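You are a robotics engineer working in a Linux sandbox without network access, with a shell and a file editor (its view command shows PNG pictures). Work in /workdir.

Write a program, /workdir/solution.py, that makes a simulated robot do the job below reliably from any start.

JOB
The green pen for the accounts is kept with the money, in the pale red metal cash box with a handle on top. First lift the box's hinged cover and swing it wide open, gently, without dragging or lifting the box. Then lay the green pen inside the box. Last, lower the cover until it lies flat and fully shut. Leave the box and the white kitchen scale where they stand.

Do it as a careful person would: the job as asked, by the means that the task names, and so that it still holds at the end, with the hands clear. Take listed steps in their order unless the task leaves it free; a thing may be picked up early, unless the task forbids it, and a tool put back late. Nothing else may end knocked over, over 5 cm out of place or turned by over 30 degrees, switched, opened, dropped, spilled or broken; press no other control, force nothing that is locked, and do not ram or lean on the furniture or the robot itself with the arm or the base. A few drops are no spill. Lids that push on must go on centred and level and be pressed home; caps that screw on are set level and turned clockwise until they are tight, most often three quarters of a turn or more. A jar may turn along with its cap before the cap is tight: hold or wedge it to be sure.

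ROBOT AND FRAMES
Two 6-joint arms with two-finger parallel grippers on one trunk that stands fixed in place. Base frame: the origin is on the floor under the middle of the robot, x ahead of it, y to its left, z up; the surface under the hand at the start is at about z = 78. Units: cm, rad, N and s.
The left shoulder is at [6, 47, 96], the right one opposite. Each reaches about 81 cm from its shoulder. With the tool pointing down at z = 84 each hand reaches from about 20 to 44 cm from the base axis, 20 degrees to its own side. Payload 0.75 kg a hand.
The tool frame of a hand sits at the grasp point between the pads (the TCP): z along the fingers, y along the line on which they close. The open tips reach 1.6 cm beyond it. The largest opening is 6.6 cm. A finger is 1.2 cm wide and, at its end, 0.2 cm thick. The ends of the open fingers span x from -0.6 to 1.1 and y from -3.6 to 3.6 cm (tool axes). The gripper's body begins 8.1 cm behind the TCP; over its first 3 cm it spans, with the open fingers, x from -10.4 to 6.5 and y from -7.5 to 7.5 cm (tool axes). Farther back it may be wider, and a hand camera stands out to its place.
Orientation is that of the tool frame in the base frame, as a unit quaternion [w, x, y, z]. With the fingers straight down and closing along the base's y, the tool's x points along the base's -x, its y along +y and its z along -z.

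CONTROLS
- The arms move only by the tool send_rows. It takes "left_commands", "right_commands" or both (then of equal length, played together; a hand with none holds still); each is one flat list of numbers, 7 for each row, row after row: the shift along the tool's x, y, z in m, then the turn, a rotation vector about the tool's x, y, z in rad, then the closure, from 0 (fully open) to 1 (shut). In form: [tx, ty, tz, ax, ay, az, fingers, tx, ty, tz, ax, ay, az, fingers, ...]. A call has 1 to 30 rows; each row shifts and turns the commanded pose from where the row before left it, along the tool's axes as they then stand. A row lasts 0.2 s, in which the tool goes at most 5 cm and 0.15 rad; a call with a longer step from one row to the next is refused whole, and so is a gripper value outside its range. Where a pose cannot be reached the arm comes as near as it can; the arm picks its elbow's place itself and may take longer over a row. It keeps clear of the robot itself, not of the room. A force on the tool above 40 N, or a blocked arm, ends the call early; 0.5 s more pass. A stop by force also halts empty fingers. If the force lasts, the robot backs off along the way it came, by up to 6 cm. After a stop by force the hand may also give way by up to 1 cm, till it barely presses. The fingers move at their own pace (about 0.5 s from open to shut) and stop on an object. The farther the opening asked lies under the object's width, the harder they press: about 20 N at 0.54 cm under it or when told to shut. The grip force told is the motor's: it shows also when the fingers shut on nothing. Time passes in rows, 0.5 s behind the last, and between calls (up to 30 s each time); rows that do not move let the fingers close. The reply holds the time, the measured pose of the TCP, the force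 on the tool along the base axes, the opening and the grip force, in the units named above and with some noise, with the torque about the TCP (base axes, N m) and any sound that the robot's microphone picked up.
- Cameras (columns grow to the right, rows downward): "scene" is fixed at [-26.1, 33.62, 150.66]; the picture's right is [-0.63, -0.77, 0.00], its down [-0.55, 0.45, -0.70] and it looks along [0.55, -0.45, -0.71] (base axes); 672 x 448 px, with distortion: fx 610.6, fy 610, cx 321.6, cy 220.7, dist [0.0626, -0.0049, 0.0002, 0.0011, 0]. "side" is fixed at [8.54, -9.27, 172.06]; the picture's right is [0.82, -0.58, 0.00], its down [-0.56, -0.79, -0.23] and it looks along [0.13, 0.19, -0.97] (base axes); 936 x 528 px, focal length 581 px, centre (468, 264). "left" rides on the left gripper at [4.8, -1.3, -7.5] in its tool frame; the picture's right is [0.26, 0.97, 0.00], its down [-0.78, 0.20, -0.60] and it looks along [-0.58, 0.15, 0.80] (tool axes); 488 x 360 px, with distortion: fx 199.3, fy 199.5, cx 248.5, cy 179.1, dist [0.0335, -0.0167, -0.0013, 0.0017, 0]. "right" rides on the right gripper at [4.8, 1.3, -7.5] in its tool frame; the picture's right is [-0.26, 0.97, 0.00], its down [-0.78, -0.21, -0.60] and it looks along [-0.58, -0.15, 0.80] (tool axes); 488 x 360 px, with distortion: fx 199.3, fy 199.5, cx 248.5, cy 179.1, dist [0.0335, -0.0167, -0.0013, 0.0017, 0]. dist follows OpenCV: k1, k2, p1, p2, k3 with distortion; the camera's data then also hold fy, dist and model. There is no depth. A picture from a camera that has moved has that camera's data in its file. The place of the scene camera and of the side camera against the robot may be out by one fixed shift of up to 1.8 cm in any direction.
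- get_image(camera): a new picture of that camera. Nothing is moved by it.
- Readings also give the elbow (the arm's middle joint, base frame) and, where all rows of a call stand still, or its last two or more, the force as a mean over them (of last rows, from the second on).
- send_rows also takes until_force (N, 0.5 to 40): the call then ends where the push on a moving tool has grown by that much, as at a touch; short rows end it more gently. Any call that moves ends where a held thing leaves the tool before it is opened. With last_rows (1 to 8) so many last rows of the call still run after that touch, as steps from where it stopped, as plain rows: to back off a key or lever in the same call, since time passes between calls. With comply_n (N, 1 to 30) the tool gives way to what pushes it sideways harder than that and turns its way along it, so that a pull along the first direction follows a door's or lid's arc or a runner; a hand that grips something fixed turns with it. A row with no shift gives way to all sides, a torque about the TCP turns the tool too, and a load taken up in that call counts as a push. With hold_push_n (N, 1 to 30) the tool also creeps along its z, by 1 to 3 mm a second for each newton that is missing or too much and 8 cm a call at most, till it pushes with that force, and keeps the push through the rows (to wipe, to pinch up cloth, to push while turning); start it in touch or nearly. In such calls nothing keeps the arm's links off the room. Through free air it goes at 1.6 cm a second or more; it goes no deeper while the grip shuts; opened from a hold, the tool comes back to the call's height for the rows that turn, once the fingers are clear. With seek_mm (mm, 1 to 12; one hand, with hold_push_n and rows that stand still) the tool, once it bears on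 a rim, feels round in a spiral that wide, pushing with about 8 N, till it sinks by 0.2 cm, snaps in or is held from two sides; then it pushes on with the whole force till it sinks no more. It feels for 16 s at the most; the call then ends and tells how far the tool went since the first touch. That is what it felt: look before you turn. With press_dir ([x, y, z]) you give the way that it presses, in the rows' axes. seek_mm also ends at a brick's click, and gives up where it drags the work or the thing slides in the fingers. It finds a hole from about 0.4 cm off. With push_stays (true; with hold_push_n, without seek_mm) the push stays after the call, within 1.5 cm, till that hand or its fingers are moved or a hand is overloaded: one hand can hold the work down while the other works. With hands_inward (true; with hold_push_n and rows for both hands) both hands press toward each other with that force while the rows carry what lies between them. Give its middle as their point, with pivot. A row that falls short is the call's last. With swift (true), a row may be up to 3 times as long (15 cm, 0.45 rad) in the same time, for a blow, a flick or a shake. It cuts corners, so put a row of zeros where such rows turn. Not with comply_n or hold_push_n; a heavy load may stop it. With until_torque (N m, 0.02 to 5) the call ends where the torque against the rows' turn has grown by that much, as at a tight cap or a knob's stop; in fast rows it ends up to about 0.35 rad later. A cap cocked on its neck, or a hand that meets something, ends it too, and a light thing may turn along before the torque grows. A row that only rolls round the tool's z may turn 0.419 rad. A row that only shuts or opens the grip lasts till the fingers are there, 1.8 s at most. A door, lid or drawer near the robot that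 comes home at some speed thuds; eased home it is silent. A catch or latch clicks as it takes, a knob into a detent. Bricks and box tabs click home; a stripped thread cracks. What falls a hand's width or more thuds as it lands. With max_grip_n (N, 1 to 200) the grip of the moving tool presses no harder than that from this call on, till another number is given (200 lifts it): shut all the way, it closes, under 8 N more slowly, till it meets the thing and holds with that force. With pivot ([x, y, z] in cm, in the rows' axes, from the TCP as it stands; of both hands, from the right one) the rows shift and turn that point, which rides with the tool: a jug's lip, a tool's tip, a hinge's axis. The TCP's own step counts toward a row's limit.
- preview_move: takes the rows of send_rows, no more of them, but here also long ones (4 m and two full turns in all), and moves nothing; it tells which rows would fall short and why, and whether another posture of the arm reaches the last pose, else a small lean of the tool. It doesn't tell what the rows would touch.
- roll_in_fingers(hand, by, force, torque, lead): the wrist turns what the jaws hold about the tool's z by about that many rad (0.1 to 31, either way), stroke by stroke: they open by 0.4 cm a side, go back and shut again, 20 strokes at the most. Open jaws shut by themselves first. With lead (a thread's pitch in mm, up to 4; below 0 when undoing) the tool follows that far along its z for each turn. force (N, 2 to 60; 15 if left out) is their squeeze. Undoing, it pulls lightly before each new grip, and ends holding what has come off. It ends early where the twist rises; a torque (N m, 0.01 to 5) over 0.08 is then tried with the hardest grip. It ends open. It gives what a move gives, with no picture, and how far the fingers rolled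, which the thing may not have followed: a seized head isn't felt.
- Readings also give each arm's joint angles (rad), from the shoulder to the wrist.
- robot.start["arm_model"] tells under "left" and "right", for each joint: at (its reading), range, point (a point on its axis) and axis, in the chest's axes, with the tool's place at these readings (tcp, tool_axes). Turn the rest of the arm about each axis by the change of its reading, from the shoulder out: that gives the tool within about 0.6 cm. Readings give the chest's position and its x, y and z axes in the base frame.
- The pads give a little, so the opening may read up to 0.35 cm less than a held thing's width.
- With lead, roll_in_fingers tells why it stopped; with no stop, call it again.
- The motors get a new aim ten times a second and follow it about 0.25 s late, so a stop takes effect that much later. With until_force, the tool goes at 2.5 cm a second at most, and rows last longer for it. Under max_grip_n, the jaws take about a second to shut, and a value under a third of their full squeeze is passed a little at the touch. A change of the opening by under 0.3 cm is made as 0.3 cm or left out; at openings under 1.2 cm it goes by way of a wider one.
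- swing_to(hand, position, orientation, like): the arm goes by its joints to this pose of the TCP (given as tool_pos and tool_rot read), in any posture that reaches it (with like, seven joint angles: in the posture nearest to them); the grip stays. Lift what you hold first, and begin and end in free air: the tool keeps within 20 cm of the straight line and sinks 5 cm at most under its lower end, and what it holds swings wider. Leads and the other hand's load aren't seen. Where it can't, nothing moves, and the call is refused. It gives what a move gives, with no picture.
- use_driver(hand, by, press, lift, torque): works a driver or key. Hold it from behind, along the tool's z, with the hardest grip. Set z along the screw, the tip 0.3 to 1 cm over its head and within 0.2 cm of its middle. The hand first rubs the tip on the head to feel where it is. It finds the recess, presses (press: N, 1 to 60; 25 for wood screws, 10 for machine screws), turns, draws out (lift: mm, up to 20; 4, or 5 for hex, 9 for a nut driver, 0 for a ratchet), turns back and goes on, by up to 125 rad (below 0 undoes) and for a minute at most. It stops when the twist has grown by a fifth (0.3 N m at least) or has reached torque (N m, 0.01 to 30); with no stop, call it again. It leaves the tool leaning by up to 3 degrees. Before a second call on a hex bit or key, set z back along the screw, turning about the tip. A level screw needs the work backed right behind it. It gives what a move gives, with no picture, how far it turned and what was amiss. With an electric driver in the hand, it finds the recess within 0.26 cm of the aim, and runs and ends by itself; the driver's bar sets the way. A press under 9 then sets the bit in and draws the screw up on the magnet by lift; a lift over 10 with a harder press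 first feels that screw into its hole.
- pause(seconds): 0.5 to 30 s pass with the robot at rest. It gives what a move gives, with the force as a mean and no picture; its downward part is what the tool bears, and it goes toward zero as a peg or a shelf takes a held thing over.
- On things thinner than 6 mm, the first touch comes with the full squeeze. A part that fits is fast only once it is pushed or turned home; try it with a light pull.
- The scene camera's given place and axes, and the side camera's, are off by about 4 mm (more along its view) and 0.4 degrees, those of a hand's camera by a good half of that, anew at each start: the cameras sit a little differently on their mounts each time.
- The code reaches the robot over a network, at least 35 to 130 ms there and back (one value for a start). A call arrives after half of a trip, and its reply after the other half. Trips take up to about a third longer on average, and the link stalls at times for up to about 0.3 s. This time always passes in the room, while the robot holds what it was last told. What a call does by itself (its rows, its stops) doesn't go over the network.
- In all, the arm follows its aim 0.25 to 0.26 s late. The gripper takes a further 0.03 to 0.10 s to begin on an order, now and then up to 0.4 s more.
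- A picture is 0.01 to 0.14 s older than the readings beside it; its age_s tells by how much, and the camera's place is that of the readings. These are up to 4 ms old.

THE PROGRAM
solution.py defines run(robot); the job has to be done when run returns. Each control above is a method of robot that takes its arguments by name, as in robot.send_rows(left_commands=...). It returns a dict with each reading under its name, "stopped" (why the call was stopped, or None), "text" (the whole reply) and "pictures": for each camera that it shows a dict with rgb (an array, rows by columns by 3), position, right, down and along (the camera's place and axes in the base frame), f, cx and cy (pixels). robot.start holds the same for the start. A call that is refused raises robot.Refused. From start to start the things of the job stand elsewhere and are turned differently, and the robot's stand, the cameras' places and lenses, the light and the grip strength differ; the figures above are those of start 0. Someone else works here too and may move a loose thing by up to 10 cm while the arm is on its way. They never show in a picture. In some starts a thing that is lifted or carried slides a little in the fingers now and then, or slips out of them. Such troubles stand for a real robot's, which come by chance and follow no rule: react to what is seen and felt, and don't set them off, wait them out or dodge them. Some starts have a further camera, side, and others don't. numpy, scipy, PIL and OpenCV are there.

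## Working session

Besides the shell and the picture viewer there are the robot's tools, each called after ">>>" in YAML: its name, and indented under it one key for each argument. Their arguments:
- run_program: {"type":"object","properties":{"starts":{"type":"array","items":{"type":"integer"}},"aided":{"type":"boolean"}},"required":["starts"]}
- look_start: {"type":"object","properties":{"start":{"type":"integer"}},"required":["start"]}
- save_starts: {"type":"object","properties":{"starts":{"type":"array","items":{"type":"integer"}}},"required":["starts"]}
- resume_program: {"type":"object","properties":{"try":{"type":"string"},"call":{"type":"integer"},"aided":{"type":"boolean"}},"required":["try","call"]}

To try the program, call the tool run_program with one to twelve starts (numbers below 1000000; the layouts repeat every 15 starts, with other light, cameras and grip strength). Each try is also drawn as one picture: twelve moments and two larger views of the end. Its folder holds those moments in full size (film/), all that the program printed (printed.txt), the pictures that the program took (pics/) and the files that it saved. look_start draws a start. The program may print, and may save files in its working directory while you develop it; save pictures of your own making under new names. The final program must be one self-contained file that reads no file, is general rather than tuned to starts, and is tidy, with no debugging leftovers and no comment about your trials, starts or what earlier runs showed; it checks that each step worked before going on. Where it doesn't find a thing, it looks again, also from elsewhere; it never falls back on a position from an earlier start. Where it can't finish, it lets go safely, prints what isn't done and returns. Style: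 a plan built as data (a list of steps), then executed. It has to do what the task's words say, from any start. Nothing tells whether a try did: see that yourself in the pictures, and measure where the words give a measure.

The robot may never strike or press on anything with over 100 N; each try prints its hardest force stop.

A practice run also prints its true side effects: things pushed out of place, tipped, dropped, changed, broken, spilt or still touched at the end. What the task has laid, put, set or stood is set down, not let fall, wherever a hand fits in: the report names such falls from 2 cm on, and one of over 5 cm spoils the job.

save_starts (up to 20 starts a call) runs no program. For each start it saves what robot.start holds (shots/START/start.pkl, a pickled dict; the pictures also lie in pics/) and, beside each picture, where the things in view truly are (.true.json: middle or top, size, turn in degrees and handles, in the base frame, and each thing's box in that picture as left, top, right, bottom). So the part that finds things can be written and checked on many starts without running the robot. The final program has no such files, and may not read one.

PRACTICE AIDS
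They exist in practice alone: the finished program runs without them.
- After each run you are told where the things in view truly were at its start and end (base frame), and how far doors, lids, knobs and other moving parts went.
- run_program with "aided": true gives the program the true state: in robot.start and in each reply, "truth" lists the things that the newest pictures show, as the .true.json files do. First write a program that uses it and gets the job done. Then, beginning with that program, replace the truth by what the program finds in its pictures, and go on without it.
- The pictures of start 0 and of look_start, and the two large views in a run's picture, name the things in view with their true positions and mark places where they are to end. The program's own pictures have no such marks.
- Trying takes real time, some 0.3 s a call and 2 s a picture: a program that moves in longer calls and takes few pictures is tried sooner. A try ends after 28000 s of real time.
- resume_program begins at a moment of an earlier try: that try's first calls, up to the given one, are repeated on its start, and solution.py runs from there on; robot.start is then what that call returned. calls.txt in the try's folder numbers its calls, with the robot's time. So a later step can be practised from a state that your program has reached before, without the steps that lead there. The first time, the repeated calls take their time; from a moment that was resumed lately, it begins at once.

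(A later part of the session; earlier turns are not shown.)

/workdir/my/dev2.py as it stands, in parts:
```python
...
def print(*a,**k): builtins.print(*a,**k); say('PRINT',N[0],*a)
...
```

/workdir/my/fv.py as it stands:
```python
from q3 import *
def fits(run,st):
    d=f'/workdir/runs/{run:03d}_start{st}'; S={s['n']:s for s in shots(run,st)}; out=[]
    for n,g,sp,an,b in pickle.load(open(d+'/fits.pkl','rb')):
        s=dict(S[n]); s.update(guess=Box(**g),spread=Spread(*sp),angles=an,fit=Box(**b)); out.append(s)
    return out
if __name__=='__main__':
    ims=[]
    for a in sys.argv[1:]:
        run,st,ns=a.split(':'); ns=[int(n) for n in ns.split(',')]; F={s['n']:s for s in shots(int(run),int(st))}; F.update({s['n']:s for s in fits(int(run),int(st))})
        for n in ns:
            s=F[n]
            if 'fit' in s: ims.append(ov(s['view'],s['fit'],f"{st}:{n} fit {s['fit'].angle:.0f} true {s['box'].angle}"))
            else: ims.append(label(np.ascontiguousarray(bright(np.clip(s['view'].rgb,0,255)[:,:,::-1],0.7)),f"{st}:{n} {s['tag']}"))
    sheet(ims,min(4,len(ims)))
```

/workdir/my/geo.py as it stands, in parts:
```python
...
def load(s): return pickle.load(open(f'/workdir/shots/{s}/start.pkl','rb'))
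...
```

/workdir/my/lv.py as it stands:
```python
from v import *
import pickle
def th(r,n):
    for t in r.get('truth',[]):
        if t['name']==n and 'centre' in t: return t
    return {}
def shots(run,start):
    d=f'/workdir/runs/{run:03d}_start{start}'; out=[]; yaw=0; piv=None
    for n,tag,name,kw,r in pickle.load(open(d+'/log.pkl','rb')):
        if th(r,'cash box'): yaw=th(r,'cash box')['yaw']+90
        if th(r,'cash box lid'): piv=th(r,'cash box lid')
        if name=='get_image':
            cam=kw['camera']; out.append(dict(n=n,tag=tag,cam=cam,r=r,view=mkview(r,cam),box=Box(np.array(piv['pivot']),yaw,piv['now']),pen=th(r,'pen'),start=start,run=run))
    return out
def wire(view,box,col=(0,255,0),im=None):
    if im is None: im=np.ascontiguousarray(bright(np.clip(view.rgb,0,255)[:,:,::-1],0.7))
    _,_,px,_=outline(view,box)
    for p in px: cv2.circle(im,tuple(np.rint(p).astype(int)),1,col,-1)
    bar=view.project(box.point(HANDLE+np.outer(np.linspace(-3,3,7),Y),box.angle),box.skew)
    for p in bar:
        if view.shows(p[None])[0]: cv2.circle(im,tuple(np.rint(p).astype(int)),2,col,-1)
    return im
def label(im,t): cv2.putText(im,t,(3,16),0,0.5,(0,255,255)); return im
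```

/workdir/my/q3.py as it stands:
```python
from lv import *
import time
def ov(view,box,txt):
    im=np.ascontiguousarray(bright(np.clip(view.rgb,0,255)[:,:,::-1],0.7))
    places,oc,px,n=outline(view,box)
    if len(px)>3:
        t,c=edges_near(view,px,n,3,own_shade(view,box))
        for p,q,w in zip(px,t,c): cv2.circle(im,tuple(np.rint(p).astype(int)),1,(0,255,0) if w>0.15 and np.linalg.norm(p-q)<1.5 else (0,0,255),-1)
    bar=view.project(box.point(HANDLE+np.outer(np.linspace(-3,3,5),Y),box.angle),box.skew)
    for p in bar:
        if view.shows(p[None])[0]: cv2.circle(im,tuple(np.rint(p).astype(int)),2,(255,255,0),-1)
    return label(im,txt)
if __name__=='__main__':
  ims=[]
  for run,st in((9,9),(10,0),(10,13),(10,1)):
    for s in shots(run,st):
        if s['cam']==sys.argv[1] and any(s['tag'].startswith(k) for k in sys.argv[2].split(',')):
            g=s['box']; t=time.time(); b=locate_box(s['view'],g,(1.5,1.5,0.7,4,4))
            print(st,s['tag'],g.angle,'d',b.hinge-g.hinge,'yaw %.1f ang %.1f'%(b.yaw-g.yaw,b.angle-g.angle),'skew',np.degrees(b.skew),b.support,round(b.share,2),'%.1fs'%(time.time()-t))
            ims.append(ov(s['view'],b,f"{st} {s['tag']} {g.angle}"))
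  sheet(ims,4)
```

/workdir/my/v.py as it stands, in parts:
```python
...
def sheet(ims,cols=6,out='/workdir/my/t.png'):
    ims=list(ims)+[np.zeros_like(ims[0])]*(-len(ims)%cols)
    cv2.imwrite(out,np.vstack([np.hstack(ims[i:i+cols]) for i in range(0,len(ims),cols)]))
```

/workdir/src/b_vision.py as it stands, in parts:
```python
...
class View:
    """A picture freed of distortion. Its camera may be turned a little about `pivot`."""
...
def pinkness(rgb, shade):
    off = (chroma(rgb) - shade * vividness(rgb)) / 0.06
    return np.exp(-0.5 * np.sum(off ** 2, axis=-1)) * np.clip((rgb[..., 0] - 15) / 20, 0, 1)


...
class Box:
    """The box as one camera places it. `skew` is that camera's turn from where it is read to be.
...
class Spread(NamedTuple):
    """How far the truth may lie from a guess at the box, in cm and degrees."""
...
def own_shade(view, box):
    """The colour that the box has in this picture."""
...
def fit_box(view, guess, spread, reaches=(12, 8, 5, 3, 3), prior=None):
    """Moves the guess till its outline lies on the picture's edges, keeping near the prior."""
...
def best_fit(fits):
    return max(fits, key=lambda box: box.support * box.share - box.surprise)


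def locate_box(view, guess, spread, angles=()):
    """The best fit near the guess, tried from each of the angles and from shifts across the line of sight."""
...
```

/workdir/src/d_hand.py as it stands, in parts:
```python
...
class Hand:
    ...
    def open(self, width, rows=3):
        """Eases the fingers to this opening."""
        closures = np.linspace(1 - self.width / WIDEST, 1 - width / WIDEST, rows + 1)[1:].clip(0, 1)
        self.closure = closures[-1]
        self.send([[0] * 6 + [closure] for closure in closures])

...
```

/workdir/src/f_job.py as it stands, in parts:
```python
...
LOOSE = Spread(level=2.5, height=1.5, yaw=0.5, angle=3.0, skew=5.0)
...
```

```bash
cd /workdir/my; export OMP_NUM_THREADS=1; python3 w2.py | tail -c 300; cat v.py; grep -h still ../runs/02[23]_*/out.txt | awk '{s=0; for(i=3;i<=NF;i++){gsub(/[\[\]]/,"",$i); s+=$i} print s}' | sort -n | uniq -c; python3 - <<'E'
from v import *
import pickle
A=[a for a in pickle.load(open('all.pkl','rb')) if a['fit'] and a['tag']=='swing_cover_up' and a['cam']=='right']
print(len(A))
for a in A:
    g=Box(**a['guess']); f=Box(**{k:v for k,v in a['fit'].items()}); t=Box(**a['box'])
    if a['run']>=21: print(a['run'],a['start'],a['n'],'true',t.angle,'guess %.0f fit %.1f'%(g.angle,f.angle),'dh',f.hinge-g.hinge,'dskew',np.degrees(f.skew-g.skew).round(1),f.support,round(f.share,2),round(f.surprise))
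E
```

```text
 74 30 | 21 61 31 | 21 67 29 | 21 72 36 | 21 75 31 | 21 76 32 | 21 78 34 | 21 80 29 | 21 81 24 | 22 72 30 | 22 77 30 | 22 78 29 | 22 79 31 | 22 81 39 | 22 82 29 | 22 84 30 | 22 85 30 | 23 81 30 | 23 86 30 | 23 87 39 | 23 89 37 | 23 90 38 | 23 91 26 | 23 92 38 | 23 93 37 | 23 94 36 | 23 95 32 | 1266
import sys,glob; sys.path.insert(0,'/workdir/my')
from geo import load,truth,bright
exec(''.join(open(f).read() for f in sorted(glob.glob('/workdir/src/[abc]_*.py'))))
import os
for _p in os.environ.get("PATCH","").split(): exec(open(f"/workdir/my/p_{_p}.py").read())
np.set_printoptions(precision=2,suppress=True,linewidth=170)
def mkview(rep,cam): return View(rep['pictures'][cam],rep[cam+'_tool_pos'] if cam in('left','right') else None)
def draw(view,box,size=330,label=''):
    places,oc,px,n=outline(view,box); im=bright(np.clip(view.rgb,0,255)[:,:,::-1],0.7)
    if len(px)<3: return cv2.resize(im,(size,size))
    t,c=edges_near(view,px,n,3,own_shade(view,box))
    m=(px.min(0)+px.max(0))/2; r=np.ptp(px,axis=0).max()/2*1.25; k=size/2/r
    M=np.array([[k,0,size/2-k*m[0]],[0,k,size/2-k*m[1]]]); o=cv2.warpAffine(im,M,(size,size),flags=cv2.INTER_CUBIC)
    for p,q,w in zip(px,t,c):
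        cv2.circle(o,tuple(np.rint(M@[*p,1]).astype(int)),1,(0,255,0) if w>0.15 and np.linalg.norm(p-q)<1.5 else (0,0,255),-1)
    cv2.putText(o,label,(3,14),0,0.45,(0,255,255)); return o
def sheet(ims,cols=6,out='/workdir/my/t.png'):
    ims=list(ims)+[np.zeros_like(ims[0])]*(-len(ims)%cols)
    cv2.imwrite(out,np.vstack([np.hstack(ims[i:i+cols]) for i in range(0,len(ims),cols)]))
      1 0
      1 2
      1 10
      1 13
     19 15
151
21 61 50 true 71.6 guess 60 fit 71.8 dh [-0.3   1.2   0.06] dskew [0.8 0.2 0.2] 106 0.75 0
21 61 53 true 86.5 guess 86 fit 87.2 dh [-0.39  1.21  0.25] dskew [1.  0.1 0.2] 91 0.7 0
21 61 55 true 90.1 guess 91 fit 90.0 dh [-0.25  1.27  0.09] dskew [ 0.5 -0.1  0.1] 92 0.75 0
21 61 57 true 92.5 guess 91 fit 92.6 dh [-0.35  1.18  0.09] dskew [ 0.6 -0.3  0.2] 86 0.79 0
21 67 51 true 64.5 guess 60 fit 64.9 dh [0.1  1.23 0.15] dskew [1.  0.8 0.1] 97 0.73 0
21 67 55 true 85.0 guess 84 fit 85.6 dh [0.05 1.12 0.17] dskew [0.5 1.1 0.1] 91 0.76 0
21 67 57 true 92.0 guess 90 fit 91.8 dh [0.17 1.14 0.19] dskew [0.6 0.  0.2] 77 0.86 0
21 72 49 true 71.9 guess 60 fit 72.0 dh [-0.06  1.22  0.16] dskew [0.7 0.7 0.2] 98 0.73 0
21 72 52 true 87.2 guess 86 fit 87.6 dh [-0.11  1.28  0.17] dskew [0.4 0.7 0.2] 84 0.83 0
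21 72 54 true 91.2 guess 91 fit 92.0 dh [-0.17  1.32  0.13] dskew [0.4 1.  0.2] 86 0.83 0
21 75 49 true 69.8 guess 60 fit 69.8 dh [0.31 0.4  0.14] dskew [ 0.5  1.2 -0.1] 95 0.75 0
21 75 52 true 83.3 guess 85 fit 84.6 dh [0.16 0.15 0.34] dskew [ 0.6  1.8 -0.1] 91 0.71 0
21 75 54 true 87.3 guess 90 fit 87.3 dh [0.33 0.05 0.18] dskew [ 0.1  0.8 -0. ] 83 0.7 0
21 75 56 true 94.0 guess 91 fit 93.7 dh [0.37 0.05 0.04] dskew [-0.1  0.8 -0.1] 82 0.78 0
21 76 53 true 69.0 guess 60 fit 69.5 dh [-0.15  0.27 -0.17] dskew [ 1.5  0.5 -0.9] 85 0.72 0
21 76 56 true 85.4 guess 85 fit 86.6 dh [-0.28  0.17 -0.27] dskew [ 0.4  1.3 -1.2] 81 0.72 0
21 76 58 true 88.7 guess 90 fit 89.9 dh [-0.27  0.14 -0.14] dskew [ 0.9  0.9 -1.1] 82 0.8 0
21 76 60 true 90.7 guess 91 fit 91.9 dh [-0.27  0.18 -0.11] dskew [ 1.1  0.9 -1.1] 82 0.81 0
21 78 50 true 67.9 guess 60 fit 68.5 dh [ 0.04  0.63 -0.04] dskew [ 0.7  1.8 -0.7] 97 0.71 0
21 78 53 true 84.9 guess 85 fit 82.9 dh [ 0.38  0.39 -0.18] dskew [-0.2 -0.4 -0.9] 78 0.65 0
21 78 55 true 92.1 guess 89 fit 91.3 dh [ 0.21  0.29 -0.12] dskew [ 0.3  0.4 -0.8] 72 0.74 0
21 80 50 true 69.7 guess 60 fit 70.2 dh [0.03 1.13 0.14] dskew [ 0.8 -0.1 -1. ] 89 0.72 0
21 80 53 true 87.7 guess 85 fit 89.1 dh [-0.11  1.08  0.07] dskew [ 0.4  0.3 -1.2] 87 0.76 0
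21 80 55 true 88.9 guess 91 fit 90.5 dh [-0.16  1.1   0.25] dskew [ 0.9  0.1 -1.3] 84 0.79 0
21 80 57 true 90.2 guess 92 fit 91.4 dh [-0.12  1.08  0.11] dskew [ 0.6  0.1 -1.2] 74 0.69 0
22 72 49 true 70.2 guess 60 fit 70.8 dh [-0.04  1.42  0.26] dskew [ 0.6  0.7 -0. ] 97 0.67 0
22 72 52 true 88.6 guess 86 fit 89.5 dh [-0.09  1.43  0.22] dskew [0.3 0.7 0. ] 95 0.79 0
22 72 54 true 92.3 guess 91 fit 93.3 dh [-0.09  1.45  0.28] dskew [0.6 0.5 0.1] 82 0.81 0
22 77 50 true 64.5 guess 60 fit 64.6 dh [ 0.18  1.24 -0.03] dskew [ 0.6  1.3 -0.6] 96 0.73 0
22 77 54 true 84.1 guess 84 fit 84.9 dh [0.17 1.14 0.13] dskew [ 0.3  1.8 -0.8] 92 0.76 0
22 77 56 true 89.4 guess 90 fit 89.9 dh [0.13 1.05 0.21] dskew [ 0.5  1.4 -0.7] 88 0.81 0
22 77 58 true 91.1 guess 91 fit 91.9 dh [0.14 1.1  0.11] dskew [ 0.5  1.7 -0.7] 88 0.84 0
22 78 50 true 66.3 guess 60 fit 66.7 dh [ 0.02  0.63 -0.06] dskew [ 0.8  1.5 -0.5] 103 0.75 0
22 78 53 true 85.2 guess 84 fit 83.3 dh [ 0.33  0.35 -0.19] dskew [-0.1 -0.5 -0.8] 87 0.72 0
22 78 55 true 92.1 guess 89 fit 92.0 dh [ 0.05  0.29 -0.2 ] dskew [ 0.4  1.3 -0.7] 79 0.83 0
22 79 51 true 68.0 guess 60 fit 68.4 dh [0.09 0.57 0.03] dskew [ 0.4  1.6 -0.4] 100 0.74 0
22 79 54 true 84.8 guess 85 fit 84.6 dh [0.22 0.46 0.09] dskew [ 0.2  1.1 -0.6] 85 0.7 0
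22 79 56 true 89.9 guess 90 fit 90.0 dh [0.13 0.39 0.12] dskew [ 0.2  1.3 -0.5] 85 0.76 0
22 79 58 true 91.9 guess 91 fit 90.8 dh [0.29 0.35 0.04] dskew [-0.1  0.1 -0.5] 79 0.78 0
22 79 60 true 93.2 guess 92 fit 91.9 dh [0.3  0.34 0.03] dskew [-0.1 -0.2 -0.5] 80 0.81 0
22 81 50 true 68.4 guess 60 fit 68.9 dh [ 0.17  0.72 -0.09] dskew [0.7 0.8 0.1] 92 0.72 0
22 81 53 true 85.2 guess 85 fit 85.6 dh [ 0.16  0.64 -0.13] dskew [0.4 0.7 0.1] 89 0.78 0
22 81 55 true 89.4 guess 90 fit 89.6 dh [ 0.19  0.56 -0.13] dskew [0.4 0.2 0.1] 78 0.77 0
22 81 57 true 91.1 guess 91 fit 91.3 dh [ 0.22  0.55 -0.14] dskew [0.5 0.3 0.1] 82 0.81 0
22 82 49 true 66.2 guess 60 fit 66.3 dh [-0.3   1.76 -0.34] dskew [ 1.   1.9 -0.1] 98 0.71 0
22 82 53 true 85.1 guess 84 fit 83.2 dh [-0.13  1.74 -0.39] dskew [ 0.2 -0.9  0.1] 88 0.77 0
22 82 55 true 92.5 guess 89 fit 91.1 dh [-0.25  1.69 -0.55] dskew [0.8 0.1 0.2] 73 0.84 0
22 84 51 true 67.1 guess 60 fit 67.6 dh [0.26 0.91 0.13] dskew [ 0.6  0.6 -0.4] 93 0.69 0
22 84 54 true 83.9 guess 85 fit 85.9 dh [-0.13  1.15  0.53] dskew [ 1.8  0.1 -0.1] 78 0.65 0
22 84 56 true 88.2 guess 90 fit 89.1 dh [0.14 1.71 0.02] dskew [ 0.2  1.1 -0.1] 80 0.74 0
22 84 58 true 92.0 guess 91 fit 93.1 dh [ 0.12  1.84 -0.1 ] dskew [-0.2  1.  -0. ] 73 0.73 0
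22 85 51 true 69.6 guess 60 fit 70.0 dh [-0.04  1.32 -0.12] dskew [ 0.8  0.4 -0.2] 101 0.75 0
22 85 54 true 86.4 guess 85 fit 87.3 dh [-0.19  1.31  0.04] dskew [ 1.   0.5 -0.3] 91 0.75 0
22 85 56 true 90.4 guess 91 fit 91.0 dh [-0.19  1.16 -0.31] dskew [-0.   0.2 -0.2] 80 0.75 0
22 85 58 true 92.0 guess 92 fit 91.9 dh [-0.06  1.29 -0.17] dskew [ 0.7 -0.2 -0.2] 76 0.78 0
23 81 49 true 71.4 guess 60 fit 71.3 dh [ 0.05  0.55 -0.37] dskew [0.4 1.1 0.1] 86 0.75 5
23 81 52 true 82.1 guess 86 fit 81.0 dh [ 0.18  0.51 -0.23] dskew [ 0.4 -0.2  0.1] 82 0.66 2
23 81 54 true 90.9 guess 89 fit 90.2 dh [ 0.1   0.46 -0.3 ] dskew [0.4 0.3 0.2] 75 0.79 2
23 81 56 true 92.3 guess 91 fit 91.6 dh [ 0.1   0.44 -0.24] dskew [0.6 0.  0.2] 70 0.78 2
23 86 50 true 68.5 guess 60 fit 68.9 dh [ 0.02  1.21 -0.11] dskew [0.9 1.2 0.3] 104 0.78 9
23 86 53 true 83.9 guess 85 fit 85.2 dh [-0.09  1.1  -0.12] dskew [0.6 1.8 0.4] 87 0.74 9
23 86 55 true 90.1 guess 90 fit 90.5 dh [ 0.02  1.11 -0.12] dskew [0.7 0.8 0.5] 79 0.8 7
23 86 57 true 92.1 guess 92 fit 92.4 dh [ 0.02  1.1  -0.14] dskew [0.6 0.6 0.5] 77 0.79 6
23 87 49 true 71.2 guess 60 fit 70.0 dh [ 0.14  1.69 -0.12] dskew [ 0.6  0.  -1.3] 91 0.67 16
23 87 52 true 88.9 guess 85 fit 89.8 dh [-0.3   1.68 -0.06] dskew [ 0.5  0.4 -1.3] 83 0.84 15
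23 87 54 true 89.5 guess 91 fit 90.3 dh [-0.3   1.66 -0.06] dskew [ 0.4  0.2 -1.2] 73 0.72 14
23 87 56 true 91.1 guess 91 fit 91.9 dh [-0.29  1.68 -0.07] dskew [ 0.5  0.2 -1.3] 76 0.75 15
23 89 51 true 63.7 guess 60 fit 63.9 dh [ 0.39  0.9  -0.06] dskew [ 0.5  1.4 -0.3] 103 0.77 6
23 89 55 true 81.7 guess 84 fit 82.1 dh [ 0.41  0.61 -0.07] dskew [ 0.1  1.2 -0.3] 89 0.79 4
23 89 57 true 88.9 guess 89 fit 88.5 dh [0.46 0.53 0.11] dskew [ 0.1  0.5 -0.1] 78 0.8 2
23 89 59 true 92.9 guess 91 fit 92.4 dh [0.5  0.5  0.17] dskew [ 0.2  0.2 -0.2] 73 0.86 3
23 90 49 true 66.7 guess 60 fit 67.1 dh [0.05 0.6  0.17] dskew [ 0.6  1.6 -0.1] 99 0.73 6
23 90 52 true 83.7 guess 85 fit 83.2 dh [0.19 0.38 0.11] dskew [ 0.2  0.8 -0.1] 96 0.81 2
23 90 54 true 90.9 guess 89 fit 90.7 dh [0.17 0.35 0.14] dskew [ 0.1  1.3 -0.1] 88 0.83 3
23 90 56 true 92.5 guess 92 fit 90.7 dh [0.35 0.35 0.09] dskew [-0.1 -0.5 -0.1] 82 0.75 2
23 91 52 true 73.1 guess 60 fit 71.7 dh [-1.18  0.08 -0.42] dskew [2.1 2.9 1.4] 89 0.64 29
23 91 55 true 91.0 guess 86 fit 85.9 dh [-0.52  0.54 -0.36] dskew [2.3 0.7 0.7] 61 0.54 13
23 91 58 true 91.8 guess 86 fit 87.5 dh [-0.89  0.77 -0.53] dskew [2.2 0.4 1.5] 67 0.6 21
23 91 61 true 92.2 guess 86 fit 88.0 dh [-0.9   0.4  -0.44] dskew [2.3 0.3 1.5] 66 0.6 18
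23 91 63 true 92.5 guess 91 fit 87.9 dh [-0.85  0.24 -0.61] dskew [2.  0.1 1.3] 58 0.57 18
23 91 66 true 92.4 guess 91 fit 88.2 dh [-0.94  0.14 -0.6 ] dskew [2.  0.3 1.4] 60 0.59 19
23 91 69 true 92.3 guess 91 fit 89.0 dh [-1.18  0.17 -0.18] dskew [ 1.1 -0.6  2. ] 58 0.5 18
23 91 72 true 92.2 guess 91 fit 88.4 dh [-0.99 -0.37 -0.52] dskew [1.9 0.3 1.4] 56 0.58 18
23 91 75 true 92.1 guess 91 fit 88.4 dh [-1.03  1.98 -0.34] dskew [ 1.3 -0.4  2.1] 77 0.66 34
23 91 77 true 92.0 guess 91 fit 87.5 dh [-0.85  2.27 -0.81] dskew [2.2 0.  1.9] 76 0.81 46
23 91 80 true 91.8 guess 91 fit 87.5 dh [-0.84  2.26 -0.83] dskew [2.2 0.2 1.8] 76 0.83 45
23 92 48 true 69.9 guess 60 fit 70.2 dh [ 0.11  0.93 -0.12] dskew [ 0.5  1.9 -0.5] 101 0.79 9
23 92 51 true 83.8 guess 85 fit 84.4 dh [ 0.11  0.76 -0.11] dskew [ 0.4  1.8 -0.5] 95 0.79 6
23 92 53 true 88.9 guess 90 fit 89.0 dh [ 0.13  0.7  -0.11] dskew [ 0.4  1.2 -0.4] 92 0.84 4
23 92 55 true 92.5 guess 91 fit 91.5 dh [ 0.36  0.72 -0.27] dskew [-0.1  0.6 -0.5] 81 0.83 4
23 93 50 true 68.4 guess 60 fit 68.4 dh [ 0.07  0.58 -0.31] dskew [ 0.4  0.8 -1. ] 79 0.66 6
23 93 53 true 86.4 guess 85 fit 85.9 dh [ 0.12  0.55 -0.15] dskew [ 0.6  0.2 -1.1] 80 0.73 6
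23 93 55 true 91.3 guess 90 fit 90.5 dh [ 0.13  0.5  -0.16] dskew [ 0.4 -0.  -1.2] 75 0.75 6
23 93 57 true 92.5 guess 92 fit 91.3 dh [ 0.16  0.48 -0.31] dskew [ 0.  -0.1 -1.1] 72 0.77 5
23 94 51 true 65.3 guess 60 fit 64.9 dh [ 0.21  0.85 -0.01] dskew [ 0.5  1.4 -0.5] 88 0.69 7
23 94 55 true 84.2 guess 84 fit 83.5 dh [ 0.14  0.55 -0.33] dskew [-0.5  0.6 -0.3] 83 0.72 3
23 94 57 true 91.1 guess 89 fit 91.2 dh [0.14 0.6  0.07] dskew [ 0.1  1.5 -0.5] 83 0.77 6
23 95 54 true 66.9 guess 60 fit 68.2 dh [-0.45  0.2  -0.17] dskew [-0.   0.4 -0.8] 79 0.6 3
23 95 57 true 67.6 guess 66 fit 67.6 dh [-0.1   1.33  0.03] dskew [ 1.   0.8 -0.8] 91 0.66 10
23 95 60 true 88.5 guess 85 fit 88.1 dh [-0.14  1.21  0.04] dskew [ 1.  -0.1 -1. ] 62 0.62 9
23 95 62 true 90.6 guess 91 fit 90.3 dh [-0.29  1.04 -0.37] dskew [-0.  -0.3 -0.8] 67 0.68 7
23 95 64 true 92.1 guess 91 fit 92.0 dh [-0.34  0.91 -0.36] dskew [ 0.  -0.3 -0.7] 65 0.66 6
```

```bash
cd /workdir/my; export OMP_NUM_THREADS=1; cat > x1.py <<'E'
from v import *
from q3 import ov
import pickle
A={(a['run'],a['start'],a['n']):a for a in pickle.load(open('all.pkl','rb'))}
ims=[]
for k in ((23,91,36),(23,91,38)):
    a=A[k]; v=View(a['pic'],a['pivot']); t=Box(**a['box']); f=Box(**a['fit']); g=Box(**a['guess'])
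    print('guess',g.hinge-t.hinge,g.angle,np.degrees(g.skew))
    best=[]
    for sk in ((0,-3,-10),(0,-2,-11),(-2,-4,-10)):
      for d in ((-1.5,1,-1),(-1,0,-1),(-2,1.5,-1)):
        s=Box(t.hinge+d,0,t.angle,np.radians(sk)); b=fit_box(v,s,Spread(2.5,1.5,0.5,3,5),prior=replace(g,skew=np.zeros(3)))
        best.append(b); print(b.hinge-t.hinge,round(b.angle,1),np.degrees(b.skew),b.support,round(b.share,2),round(b.surprise))
    b=best_fit(best)
    for bb in (f,b):
        o=ov(v,bb,f"{k} {bb.angle:.1f} {bb.support} {bb.share:.2f}"); ims.append(cv2.resize(o[:230,190:440],None,fx=2,fy=2,interpolation=cv2.INTER_CUBIC))
    p=pinkness(v.rgb,own_shade(v,b)); ims.append(cv2.resize(np.repeat((p*255).astype(np.uint8)[:230,190:440,None],3,2),None,fx=2,fy=2))
sheet(ims,3)
E
python3 x1.py
```

```text
guess [ 1.52  0.91 -0.69] 26.556856678432993 [0. 0. 0.]
[-2.02  1.06 -0.01] 29.2 [ 1.12 -0.31 -7.01] 126 0.82 5
[-1.58  2.04  0.48] 27.4 [ 1.58 -2.84 -6.42] 117 0.76 5
[-2.05  1.15 -0.04] 29.5 [ 1.23 -0.13 -7.04] 127 0.83 5
[-2.07  1.09 -0.02] 29.3 [ 1.15 -0.2  -6.93] 128 0.83 5
[-2.07  1.09 -0.02] 29.3 [ 1.15 -0.19 -6.93] 128 0.83 5
[-2.    1.08 -0.02] 29.3 [ 1.16 -0.3  -7.1 ] 124 0.81 5
[-2.06  1.07 -0.01] 29.3 [ 1.14 -0.24 -6.93] 125 0.82 5
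[-2.03  1.06 -0.01] 29.2 [ 1.13 -0.29 -6.97] 127 0.82 5
[-2.02  1.07 -0.01] 29.3 [ 1.13 -0.28 -7.05] 126 0.82 5
guess [-0.44 -0.95 -0.55] 23.86595201025416 [ -5.4   -4.67 -10.26]
[-2.64  1.43 -0.5 ] 31.4 [ 0.73 -1.   -7.24] 99 0.7 11
[-0.81 -2.92 -1.47] 27.4 [ -3.27  -3.8  -11.9 ] 92 0.75 15
[-2.65  1.43 -0.51] 31.4 [ 0.72 -1.01 -7.19] 103 0.72 11
[-2.64  1.42 -0.5 ] 31.4 [ 0.72 -1.   -7.26] 100 0.7 11
[-0.82 -2.91 -1.48] 27.5 [ -3.26  -3.79 -11.9 ] 93 0.76 15
[-2.65  1.44 -0.51] 31.4 [ 0.72 -0.98 -7.23] 100 0.7 11
[-2.64  1.42 -0.5 ] 31.4 [ 0.73 -1.01 -7.21] 100 0.7 11
[-2.54  1.54 -0.58] 31.2 [ 0.69 -0.74 -7.11] 104 0.73 11
[-2.66  1.44 -0.51] 31.5 [ 0.73 -0.96 -7.19] 103 0.72 11
```

View /workdir/my/t.png

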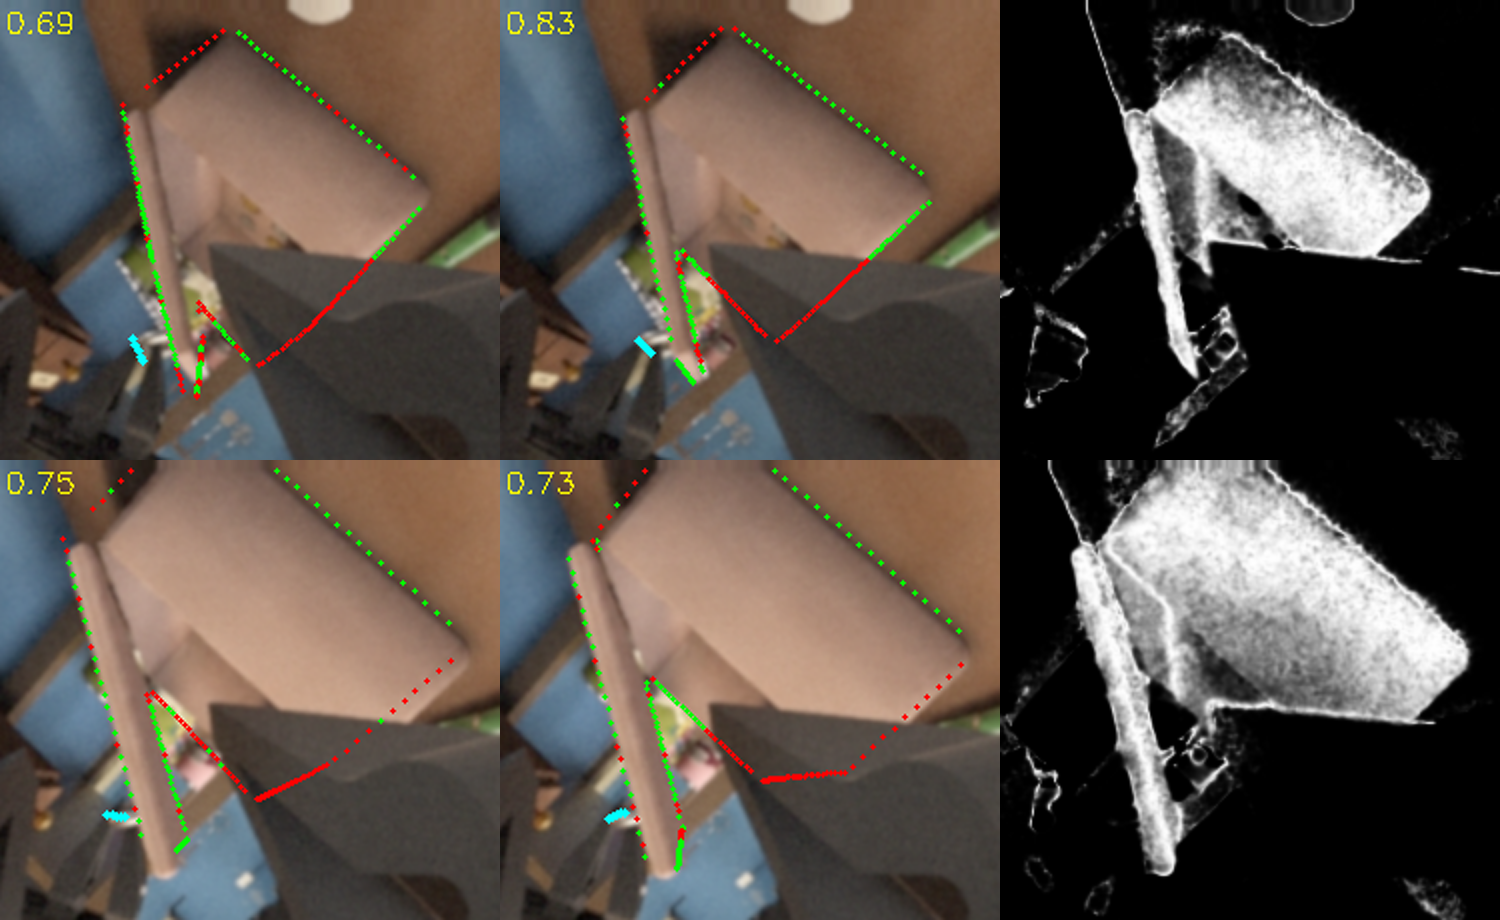

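```bash
cd /workdir/my; export OMP_NUM_THREADS=1; cat > x2.py <<'E'
# reference fits for LOOSE looks: many restarts near the truth
from v import *
import pickle,time
from multiprocessing import Pool
cv2.setNumThreads(1)
A=[a for a in pickle.load(open('all.pkl','rb')) if a['fit'] and a['run']>=20 and a['cam']=='right' and a['spread'][0]>=2 and a['spread'][3]<20]
def one(i):
    a=A[i]; v=View(a['pic'],a['pivot']); t=Box(**a['box']); g=Box(**a['guess']); sp=Spread(*a['spread'])
    if a['tag'] in('look_into_box','lay_pen'): g.angle=t.angle
    t0=time.time(); cur=locate_box(v,g,sp); t0=time.time()-t0
    rng=np.random.default_rng(i); fits=[cur]
    for k in range(14):
        s=Box(t.hinge+rng.normal(0,0.8,3),0,t.angle,(cur.skew if k%2 else g.skew)+np.radians(rng.normal(0,3,3)))
        fits.append(fit_box(v,s,sp,(24,16,12,8,5,3,3),prior=g))
    b=best_fit(fits)
    return dict(id=(a['run'],a['start'],a['n']),tag=a['tag'],t=vars(t),g=vars(g),sp=tuple(sp),cur=vars(cur),ref=vars(b),time=t0)
if __name__=='__main__':
    print(len(A))
    with Pool(2) as p: R=p.map(one,range(len(A)),4)
    pickle.dump(R,open('ref.pkl','wb'))
    sc=lambda b:b['support']*b['share']-b['surprise']
    for r in R:
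        c,b,t=r['cur'],r['ref'],r['t']
        if r['tag']=='fork_cover' or sc(b)-sc(c)>8: print(r['id'],r['tag'],t['angle'],'ref d',(b['hinge']-t['hinge']).round(1),'sk',np.degrees(b['skew']).round(1),'a%.1f'%b['angle'],'sc %.0f'%sc(b),'| cur %.0f dd %.1f'%(sc(c),np.linalg.norm(c['hinge']-b['hinge'])),'%.1fs'%r['time'],'***' if sc(b)-sc(c)>8 else '')
E
time python3 x2.py
```

```text
199
(20, 61, 32) fork_cover 30.7 ref d [-2.1  2.5  0.3] sk [ 0.8 -0.9 -6.4] a29.6 sc 103 | cur 103 dd 0.0 0.8s 
(20, 61, 77) fork_cover 32.3 ref d [-2.1  1.8 -0.3] sk [ 1.7  1.4 -7.7] a33.1 sc 131 | cur 131 dd 0.0 0.6s 
(20, 61, 114) look_into_box 92.0 ref d [ 0.8  0.5 -0.5] sk [ 3.4  2.1 -3. ] a89.1 sc 124 | cur 115 dd 0.6 1.4s ***
(20, 61, 168) fork_cover 92.0 ref d [-2.   3.2 -0. ] sk [-0.8  0.1 -9.2] a93.1 sc 148 | cur 148 dd 0.0 0.6s 
(20, 64, 34) fork_cover 28.3 ref d [ 0.3 -1.1  0.7] sk [-1.2 -1.3  1.7] a27.7 sc 146 | cur 145 dd 0.0 0.5s 
(20, 64, 128) fork_cover 92.8 ref d [ 0.6 -0.4  0.3] sk [-0.8 -0.8  1.6] a93.1 sc 174 | cur 172 dd 0.0 0.6s 
(20, 67, 33) fork_cover 30.8 ref d [-0.9  0.7 -0.4] sk [ 2.4  1.1 -3.4] a30.0 sc 126 | cur 122 dd 0.5 0.9s 
(20, 67, 118) fork_cover 91.8 ref d [-0.8  2.  -0.2] sk [ 2.4  1.2 -3.2] a92.2 sc 152 | cur 149 dd 0.1 0.8s 
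(20, 69, 33) fork_cover 30.7 ref d [-0.6 -0.5 -0.5] sk [ 1.2 -0.5 -1.8] a30.2 sc 131 | cur 131 dd 0.0 0.9s 
(20, 69, 109) lay_pen 93.5 ref d [ 0.4 -0.1  0.1] sk [ 2.8 -0.  -0.6] a93.3 sc 173 | cur 158 dd 0.2 0.9s ***
(20, 69, 117) fork_cover 93.5 ref d [-0.3  1.1 -0.4] sk [ 1.5 -1.3 -2.4] a93.9 sc 168 | cur 168 dd 0.0 0.8s 
(20, 70, 33) fork_cover 29.5 ref d [-0.5 -0.2  0.4] sk [ 0.2 -0.2 -1.3] a28.6 sc 110 | cur 108 dd 0.0 0.7s 
(20, 70, 117) fork_cover 93.8 ref d [-0.2  0.8  0.1] sk [ 0.2 -0.1 -2.3] a93.9 sc 128 | cur 126 dd 0.0 0.6s 
(20, 72, 34) fork_cover 30.0 ref d [-1.9  2.2 -0.3] sk [ 5.7  2.2 -8. ] a28.8 sc 83 | cur 83 dd 0.0 0.9s 
(20, 72, 117) fork_cover 91.3 ref d [-1.8  3.5 -0.1] sk [ 2.8  2.3 -8.9] a91.6 sc 162 | cur 158 dd 0.0 0.8s 
(20, 74, 33) fork_cover 30.2 ref d [ 1.9 -1.1 -0. ] sk [ 0.7 -2.4  4.5] a29.8 sc 148 | cur 148 dd 0.0 0.8s 
(20, 74, 68) look_into_box 92.6 ref d [ 0.5 -0.8  0.4] sk [-0.  -4.5  1.4] a93.0 sc 145 | cur 15 dd 4.8 1.0s ***
(20, 74, 120) fork_cover 92.6 ref d [ 2.3 -1.5  0. ] sk [ 1.1 -1.2  4.6] a93.0 sc 163 | cur 163 dd 0.0 0.9s 
(21, 61, 33) fork_cover 30.4 ref d [-2.   2.4 -0. ] sk [ 1.5  0.6 -7.3] a30.9 sc 117 | cur 116 dd 0.0 0.9s 
(21, 61, 71) look_into_box 92.8 ref d [ 0.8  0.8 -0.1] sk [ 3.8  2.2 -3. ] a91.4 sc 146 | cur 131 dd 0.3 0.9s ***
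(21, 61, 120) fork_cover 92.8 ref d [-2.3  3.2  0.1] sk [-0.8 -0.2 -8.2] a93.2 sc 155 | cur 155 dd 0.0 0.8s 
(21, 67, 34) fork_cover 31.4 ref d [-0.8  1.1 -0.1] sk [ 2.8  1.  -3.4] a30.3 sc 122 | cur 121 dd 0.0 0.8s 
(21, 67, 118) fork_cover 92.1 ref d [-0.7  2.  -0.1] sk [ 2.4  1.1 -3.3] a92.4 sc 167 | cur 167 dd 0.0 1.1s 
(21, 72, 32) fork_cover 30.3 ref d [-1.9  2.6 -1.1] sk [ 4.3  2.2 -7.9] a32.3 sc 101 | cur 99 dd 0.0 1.0s 
(21, 72, 149) fork_cover 92.7 ref d [-2.   3.4 -0.4] sk [ 2.   2.2 -8.2] a92.7 sc 143 | cur 141 dd 0.0 0.8s 
(21, 75, 32) fork_cover 29.2 ref d [ 0.9 -1.   0.9] sk [0.4 0.9 1.6] a28.1 sc 163 | cur 161 dd 0.0 0.9s 
(21, 75, 120) fork_cover 94.3 ref d [ 1.2 -0.2  1.1] sk [1.1 2.4 2.3] a94.7 sc 164 | cur 163 dd 0.0 1.1s 
(21, 76, 36) fork_cover 28.8 ref d [-2.5  1.7  0. ] sk [ 0.9 -0.2 -6.1] a27.7 sc 113 | cur 88 dd 3.5 1.3s ***
(21, 76, 128) fork_cover 91.2 ref d [-2.6  3.2  0.3] sk [ 0.4 -0.9 -7.6] a91.0 sc 162 | cur 162 dd 0.0 1.0s 
(21, 78, 33) fork_cover 29.9 ref d [-0.4  0.1  1.3] sk [-2.3 -0.   2. ] a29.1 sc 136 | cur 136 dd 0.0 1.0s 
(21, 78, 156) fork_cover 92.6 ref d [ 0.  -0.3  0.9] sk [-2.4  0.8  1.5] a92.7 sc 202 | cur 202 dd 0.0 0.9s 
(21, 80, 33) fork_cover 28.3 ref d [-1.5  1.4 -0. ] sk [-0.  -0.1 -4.3] a29.3 sc 130 | cur 130 dd 0.0 1.1s 
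(21, 80, 124) fork_cover 90.6 ref d [-1.4  2.6 -0.2] sk [-0.4 -2.  -6.6] a90.8 sc 167 | cur 167 dd 0.0 0.9s 
(22, 72, 33) fork_cover 29.9 ref d [-2.4  2.2 -0.7] sk [ 4.4  2.6 -7.3] a30.3 sc 132 | cur 132 dd 0.0 0.9s 
(22, 72, 116) fork_cover 92.6 ref d [-2.   3.5  0. ] sk [ 2.8  2.3 -8.2] a93.0 sc 150 | cur 150 dd 0.0 0.9s 
(22, 77, 33) fork_cover 27.1 ref d [ 0.6 -1.6 -0. ] sk [ 0.1 -1.7  1.6] a26.1 sc 131 | cur 131 dd 0.0 0.8s 
(22, 77, 121) fork_cover 91.3 ref d [ 0.9 -0.4 -0.2] sk [ 0.2 -1.   1.8] a91.5 sc 166 | cur 166 dd 0.0 0.9s 
(22, 78, 33) fork_cover 28.9 ref d [-0.5  0.2  1.2] sk [-2.4  0.1  2. ] a28.1 sc 138 | cur 138 dd 0.0 0.9s 
(22, 78, 122) fork_cover 92.6 ref d [-0.2 -0.3  0.9] sk [-2.4  1.   1.8] a93.0 sc 206 | cur 206 dd 0.0 0.9s 
(22, 79, 34) fork_cover 29.6 ref d [ 0.  -0.2  0.4] sk [-0.8 -1.   2.7] a29.1 sc 141 | cur 141 dd 0.0 1.0s 
(22, 79, 121) fork_cover 93.5 ref d [0.5 0.2 0.5] sk [-0.2 -0.4  2.2] a93.9 sc 185 | cur 184 dd 0.0 0.8s 
(22, 81, 33) fork_cover 30.0 ref d [-0.4  0.2  0.4] sk [ 1.6  2.1 -1.3] a29.3 sc 135 | cur 132 dd 0.0 0.8s 
(22, 81, 131) fork_cover 91.3 ref d [0.  0.5 0.2] sk [ 1.7  1.6 -1.2] a91.4 sc 167 | cur 167 dd 0.0 0.9s 
(22, 82, 32) fork_cover 29.7 ref d [-0.7 -0.5  0. ] sk [ 2.7 -0.5 -3.8] a27.3 sc 128 | cur 128 dd 0.0 0.8s 
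(22, 82, 117) fork_cover 93.1 ref d [-1.   1.3 -0.5] sk [ 2.4  0.8 -4.1] a93.2 sc 157 | cur 155 dd 0.0 0.9s 
(22, 84, 33) fork_cover 28.4 ref d [-0.4 -0.2 -0.3] sk [ 1.  -1.1 -1.7] a28.0 sc 159 | cur 135 dd 1.1 1.0s ***
(22, 84, 120) fork_cover 92.4 ref d [-0.1  1.2 -0.5] sk [ 1.1 -1.  -2.4] a92.6 sc 188 | cur 188 dd 0.0 0.8s 
(22, 85, 33) fork_cover 29.3 ref d [-0.1 -0.8  0.1] sk [-0.1  0.  -1.5] a28.3 sc 114 | cur 113 dd 0.0 0.9s 
(22, 85, 120) fork_cover 92.3 ref d [-0.3  0.7 -0.3] sk [ 0.1 -0.1 -1.7] a92.5 sc 159 | cur 159 dd 0.0 0.9s 
(23, 81, 32) fork_cover 29.5 ref d [-0.5  0.2  0.6] sk [ 1.8  2.2 -1.1] a28.8 sc 119 | cur 119 dd 0.0 0.9s 
(23, 81, 119) fork_cover 92.6 ref d [-0.1  0.5  0.4] sk [ 1.9  1.6 -0.7] a92.5 sc 172 | cur 170 dd 0.0 0.9s 
(23, 86, 33) fork_cover 29.1 ref d [-0.2 -1.   0.5] sk [ 1.4  2.1 -1.5] a27.6 sc 119 | cur 119 dd 0.0 0.9s 
(23, 86, 119) fork_cover 92.4 ref d [-0.2  0.4  0.2] sk [ 2.1  2.7 -0.4] a92.5 sc 150 | cur 150 dd 0.0 0.8s 
(23, 87, 32) fork_cover 27.7 ref d [-2.3  1.9 -0.8] sk [ 4.9  2.6 -7.9] a28.7 sc 91 | cur 87 dd 0.0 0.8s 
(23, 87, 147) fork_cover 91.3 ref d [-2.5  2.9 -0.5] sk [ 2.   2.4 -8. ] a91.6 sc 165 | cur 165 dd 0.0 0.8s 
(23, 89, 34) fork_cover 28.5 ref d [ 1.6 -1.7 -0.1] sk [ 0.3 -2.1  4.3] a28.2 sc 152 | cur 152 dd 0.0 0.8s 
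(23, 89, 153) fork_cover 93.3 ref d [ 2.2 -1.5  0. ] sk [ 0.9 -1.   4.7] a93.8 sc 173 | cur 171 dd 0.0 0.9s 
(23, 90, 32) fork_cover 29.2 ref d [ 0.3 -0.4  0.4] sk [0.5 1.1 2.5] a28.7 sc 160 | cur 160 dd 0.0 1.0s 
(23, 90, 155) fork_cover 92.9 ref d [ 0.7 -0.1  0.8] sk [1.  1.9 2.9] a93.1 sc 187 | cur 187 dd 0.0 0.9s 
(23, 91, 36) fork_cover 30.8 ref d [-2.1  1.1 -0. ] sk [ 1.1 -0.3 -6.9] a29.3 sc 97 | cur 67 dd 2.6 0.9s ***
(23, 92, 31) fork_cover 29.6 ref d [ 1.1 -0.7  0.2] sk [ 0.7 -1.9  1.6] a28.6 sc 126 | cur 126 dd 0.0 1.1s 
(23, 92, 148) fork_cover 92.9 ref d [ 1.6 -0.3 -0. ] sk [ 0.6 -1.1  1.4] a93.1 sc 187 | cur 187 dd 0.0 0.8s 
(23, 93, 33) fork_cover 28.4 ref d [-0.5 -0.5  1.1] sk [-2.4 -0.1  2.3] a27.5 sc 113 | cur 112 dd 0.0 0.8s 
(23, 93, 158) fork_cover 92.9 ref d [-0.1 -0.7  0.6] sk [-2.4  0.9  1.4] a93.2 sc 195 | cur 195 dd 0.0 0.9s 
(23, 94, 34) fork_cover 29.8 ref d [ 0.3 -0.7  0.6] sk [-1.  -1.7  1.7] a28.8 sc 133 | cur 133 dd 0.0 1.0s 
(23, 94, 149) fork_cover 91.5 ref d [0.8 0.1 0.7] sk [-0.3 -0.5  1.2] a92.1 sc 166 | cur 162 dd 0.0 1.0s 
(23, 95, 37) fork_cover 29.9 ref d [-1.9  1.3 -0.2] sk [-0.3  0.  -4.4] a31.1 sc 128 | cur 128 dd 0.0 1.0s 
(23, 95, 125) lay_pen 92.4 ref d [0.4 0.6 0.2] sk [2.8 1.7 0.5] a92.3 sc 169 | cur 160 dd 0.1 1.1s ***
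(23, 95, 134) fork_cover 92.4 ref d [-2.2  3.4 -0.1] sk [-0.1 -1.8 -5.3] a92.5 sc 173 | cur 173 dd 0.0 1.0s 
real	5m50.261s
user	11m6.:00s
sys	0m2.030s
```

```bash
cd /workdir/my; export OMP_NUM_THREADS=1; cat > x3.py <<'E'
from v import *
import pickle,collections
A=[a for a in pickle.load(open('all.pkl','rb')) if a['fit'] and a['run']>=20 and a['cam'] in('left','right')]
G=collections.defaultdict(list)
for a in A:
    f=Box(**a['fit']); t=Box(**a['box'])
    if f.share<0.7 or f.support<60 or (a['run'],a['start']) in((23,91),(21,76)): continue
    p=a['pic']; ax=np.column_stack([p['right'],p['down'],p['along']])
    s=1 if a['cam']=='left' else -1
    camtool=np.column_stack([[0.26*s,0.97,0],[-0.78,0.2*s,-0.6],[-0.58,0.15*s,0.8]])
    tool=ax@np.linalg.inv(camtool)
    G[(a['tag'],a['cam'],int(t.angle>10)+int(t.angle>60))].append((f.hinge-t.hinge,f.skew,tool[:,2]))
for k,v in sorted(G.items()):
    d=np.array([x[0] for x in v]); c=np.array([np.cross(x[1],x[2]) for x in v])
    out=[]
    for L in (0,12,16,20,24):
        r=d+L*c; out.append(f"L{L} m{r.mean(0).round(1)} sd{r.std(0).round(1)}")
    print(k,len(v)); print('    ','  '.join(out))
E
python3 x3.py
```

```text
('check_open', 'right', 2) 30
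     L0 m[-0.3  1.   0. ] sd[1.3 1.6 0.5]  L12 m[0.  0.8 0.1] sd[0.7 1.2 0.3]  L16 m[0.2 0.8 0.2] sd[0.6 1.1 0.3]  L20 m[0.3 0.7 0.2] sd[0.5 0.9 0.3]  L24 m[0.4 0.7 0.2] sd[0.6 0.8 0.3]
('check_shut', 'left', 0) 29
     L0 m[0.6 0.4 0.1] sd[0.8 0.6 0.6]  L12 m[0.9 0.1 0.4] sd[0.9 0.5 0.6]  L16 m[1.  0.1 0.5] sd[1.  0.5 0.7]  L20 m[ 1.1 -0.   0.6] sd[1.1 0.5 0.7]  L24 m[ 1.1 -0.1  0.7] sd[1.1 0.6 0.8]
('fork_cover', 'right', 1) 51
     L0 m[-0.6  0.2  0.1] sd[1.2 1.3 0.6]  L12 m[-0.3  0.1  0.2] sd[0.7 1.  0.4]  L16 m[-0.2  0.   0.2] sd[0.6 0.9 0.4]  L20 m[-0.2  0.   0.3] sd[0.5 0.8 0.4]  L24 m[-0.1 -0.   0.3] sd[0.5 0.7 0.4]
('fork_cover', 'right', 2) 60
     L0 m[-0.4  1.1  0.1] sd[1.3 1.6 0.4]  L12 m[0.  0.9 0.2] sd[0.7 1.1 0.3]  L16 m[0.1 0.8 0.2] sd[0.5 1.  0.3]  L20 m[0.2 0.8 0.2] sd[0.5 0.9 0.3]  L24 m[0.4 0.7 0.2] sd[0.5 0.7 0.3]
('hand_cover_over', 'left', 1) 30
     L0 m[0.6 0.3 0.1] sd[0.9 0.8 0.7]  L12 m[0.9 0.  0.4] sd[1.  0.6 0.8]  L16 m[ 1.  -0.   0.5] sd[1.1 0.6 0.8]  L20 m[ 1.1 -0.1  0.6] sd[1.2 0.6 0.8]  L24 m[ 1.2 -0.2  0.7] sd[1.2 0.7 0.9]
('lay_pen', 'right', 2) 30
     L0 m[0.4 0.2 0.3] sd[0.3 0.4 0.4]  L12 m[0.5 0.5 0.4] sd[0.5 0.6 0.3]  L16 m[0.5 0.6 0.4] sd[0.7 0.7 0.3]  L20 m[0.5 0.7 0.5] sd[0.8 0.8 0.3]  L24 m[0.6 0.8 0.5] sd[0.9 0.9 0.3]
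('look_into_box', 'right', 2) 67
     L0 m[0.4 0.2 0.3] sd[0.2 0.4 0.4]  L12 m[0.5 0.5 0.4] sd[0.5 0.6 0.4]  L16 m[0.5 0.5 0.4] sd[0.6 0.7 0.3]  L20 m[0.5 0.6 0.4] sd[0.7 0.8 0.3]  L24 m[0.6 0.7 0.5] sd[0.9 0.9 0.3]
('swing_cover_down', 'left', 1) 65
     L0 m[0.6 0.4 0. ] sd[0.7 0.7 0.7]  L12 m[0.9 0.2 0.3] sd[0.8 0.6 0.7]  L16 m[1.  0.1 0.4] sd[0.8 0.6 0.8]  L20 m[1.1 0.1 0.5] sd[0.9 0.6 0.8]  L24 m[1.1 0.  0.6] sd[0.9 0.6 0.8]
('swing_cover_up', 'right', 2) 94
     L0 m[-0.3  0.9  0.1] sd[1.4 1.5 0.4]  L12 m[-0.1  0.8  0.2] sd[0.8 1.1 0.3]  L16 m[0.  0.7 0.3] sd[0.6 1.  0.2]  L20 m[0.1 0.7 0.3] sd[0.5 0.9 0.2]  L24 m[0.2 0.7 0.4] sd[0.4 0.7 0.2]
('take_handle', 'left', 0) 62
     L0 m[ 0.3  0.5 -0.1] sd[0.5 0.6 0.4]  L12 m[0.6 0.4 0. ] sd[0.6 0.4 0.3]  L16 m[0.7 0.4 0.1] sd[0.7 0.4 0.3]  L20 m[0.8 0.4 0.1] sd[0.8 0.4 0.3]  L24 m[0.9 0.3 0.2] sd[0.9 0.4 0.3]
('take_handle', 'left', 1) 52
     L0 m[ 0.3  0.2 -0.2] sd[0.5 0.6 0.5]  L12 m[ 0.7  0.2 -0. ] sd[0.7 0.5 0.6]  L16 m[0.8 0.1 0. ] sd[0.7 0.5 0.6]  L20 m[0.9 0.1 0.1] sd[0.8 0.6 0.6]  L24 m[1.  0.1 0.2] sd[0.9 0.6 0.6]
('watch_box', 'left', 0) 31
     L0 m[ 0.4  0.5 -0.2] sd[0.9 0.7 0.8]  L12 m[ 0.6  0.3 -0. ] sd[1.  0.4 0.9]  L16 m[0.7 0.2 0. ] sd[1.1 0.4 0.9]  L20 m[0.7 0.2 0.1] sd[1.1 0.4 0.9]  L24 m[0.8 0.1 0.2] sd[1.2 0.5 1. ]
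('watch_box', 'left', 2) 45
     L0 m[ 0.8  0.3 -0. ] sd[0.7 0.8 0.6]  L12 m[1.1 0.1 0.3] sd[0.8 0.6 0.7]  L16 m[1.2 0.  0.4] sd[0.8 0.6 0.7]  L20 m[ 1.4 -0.   0.5] sd[0.9 0.6 0.7]  L24 m[ 1.5 -0.1  0.7] sd[0.9 0.6 0.7]
```

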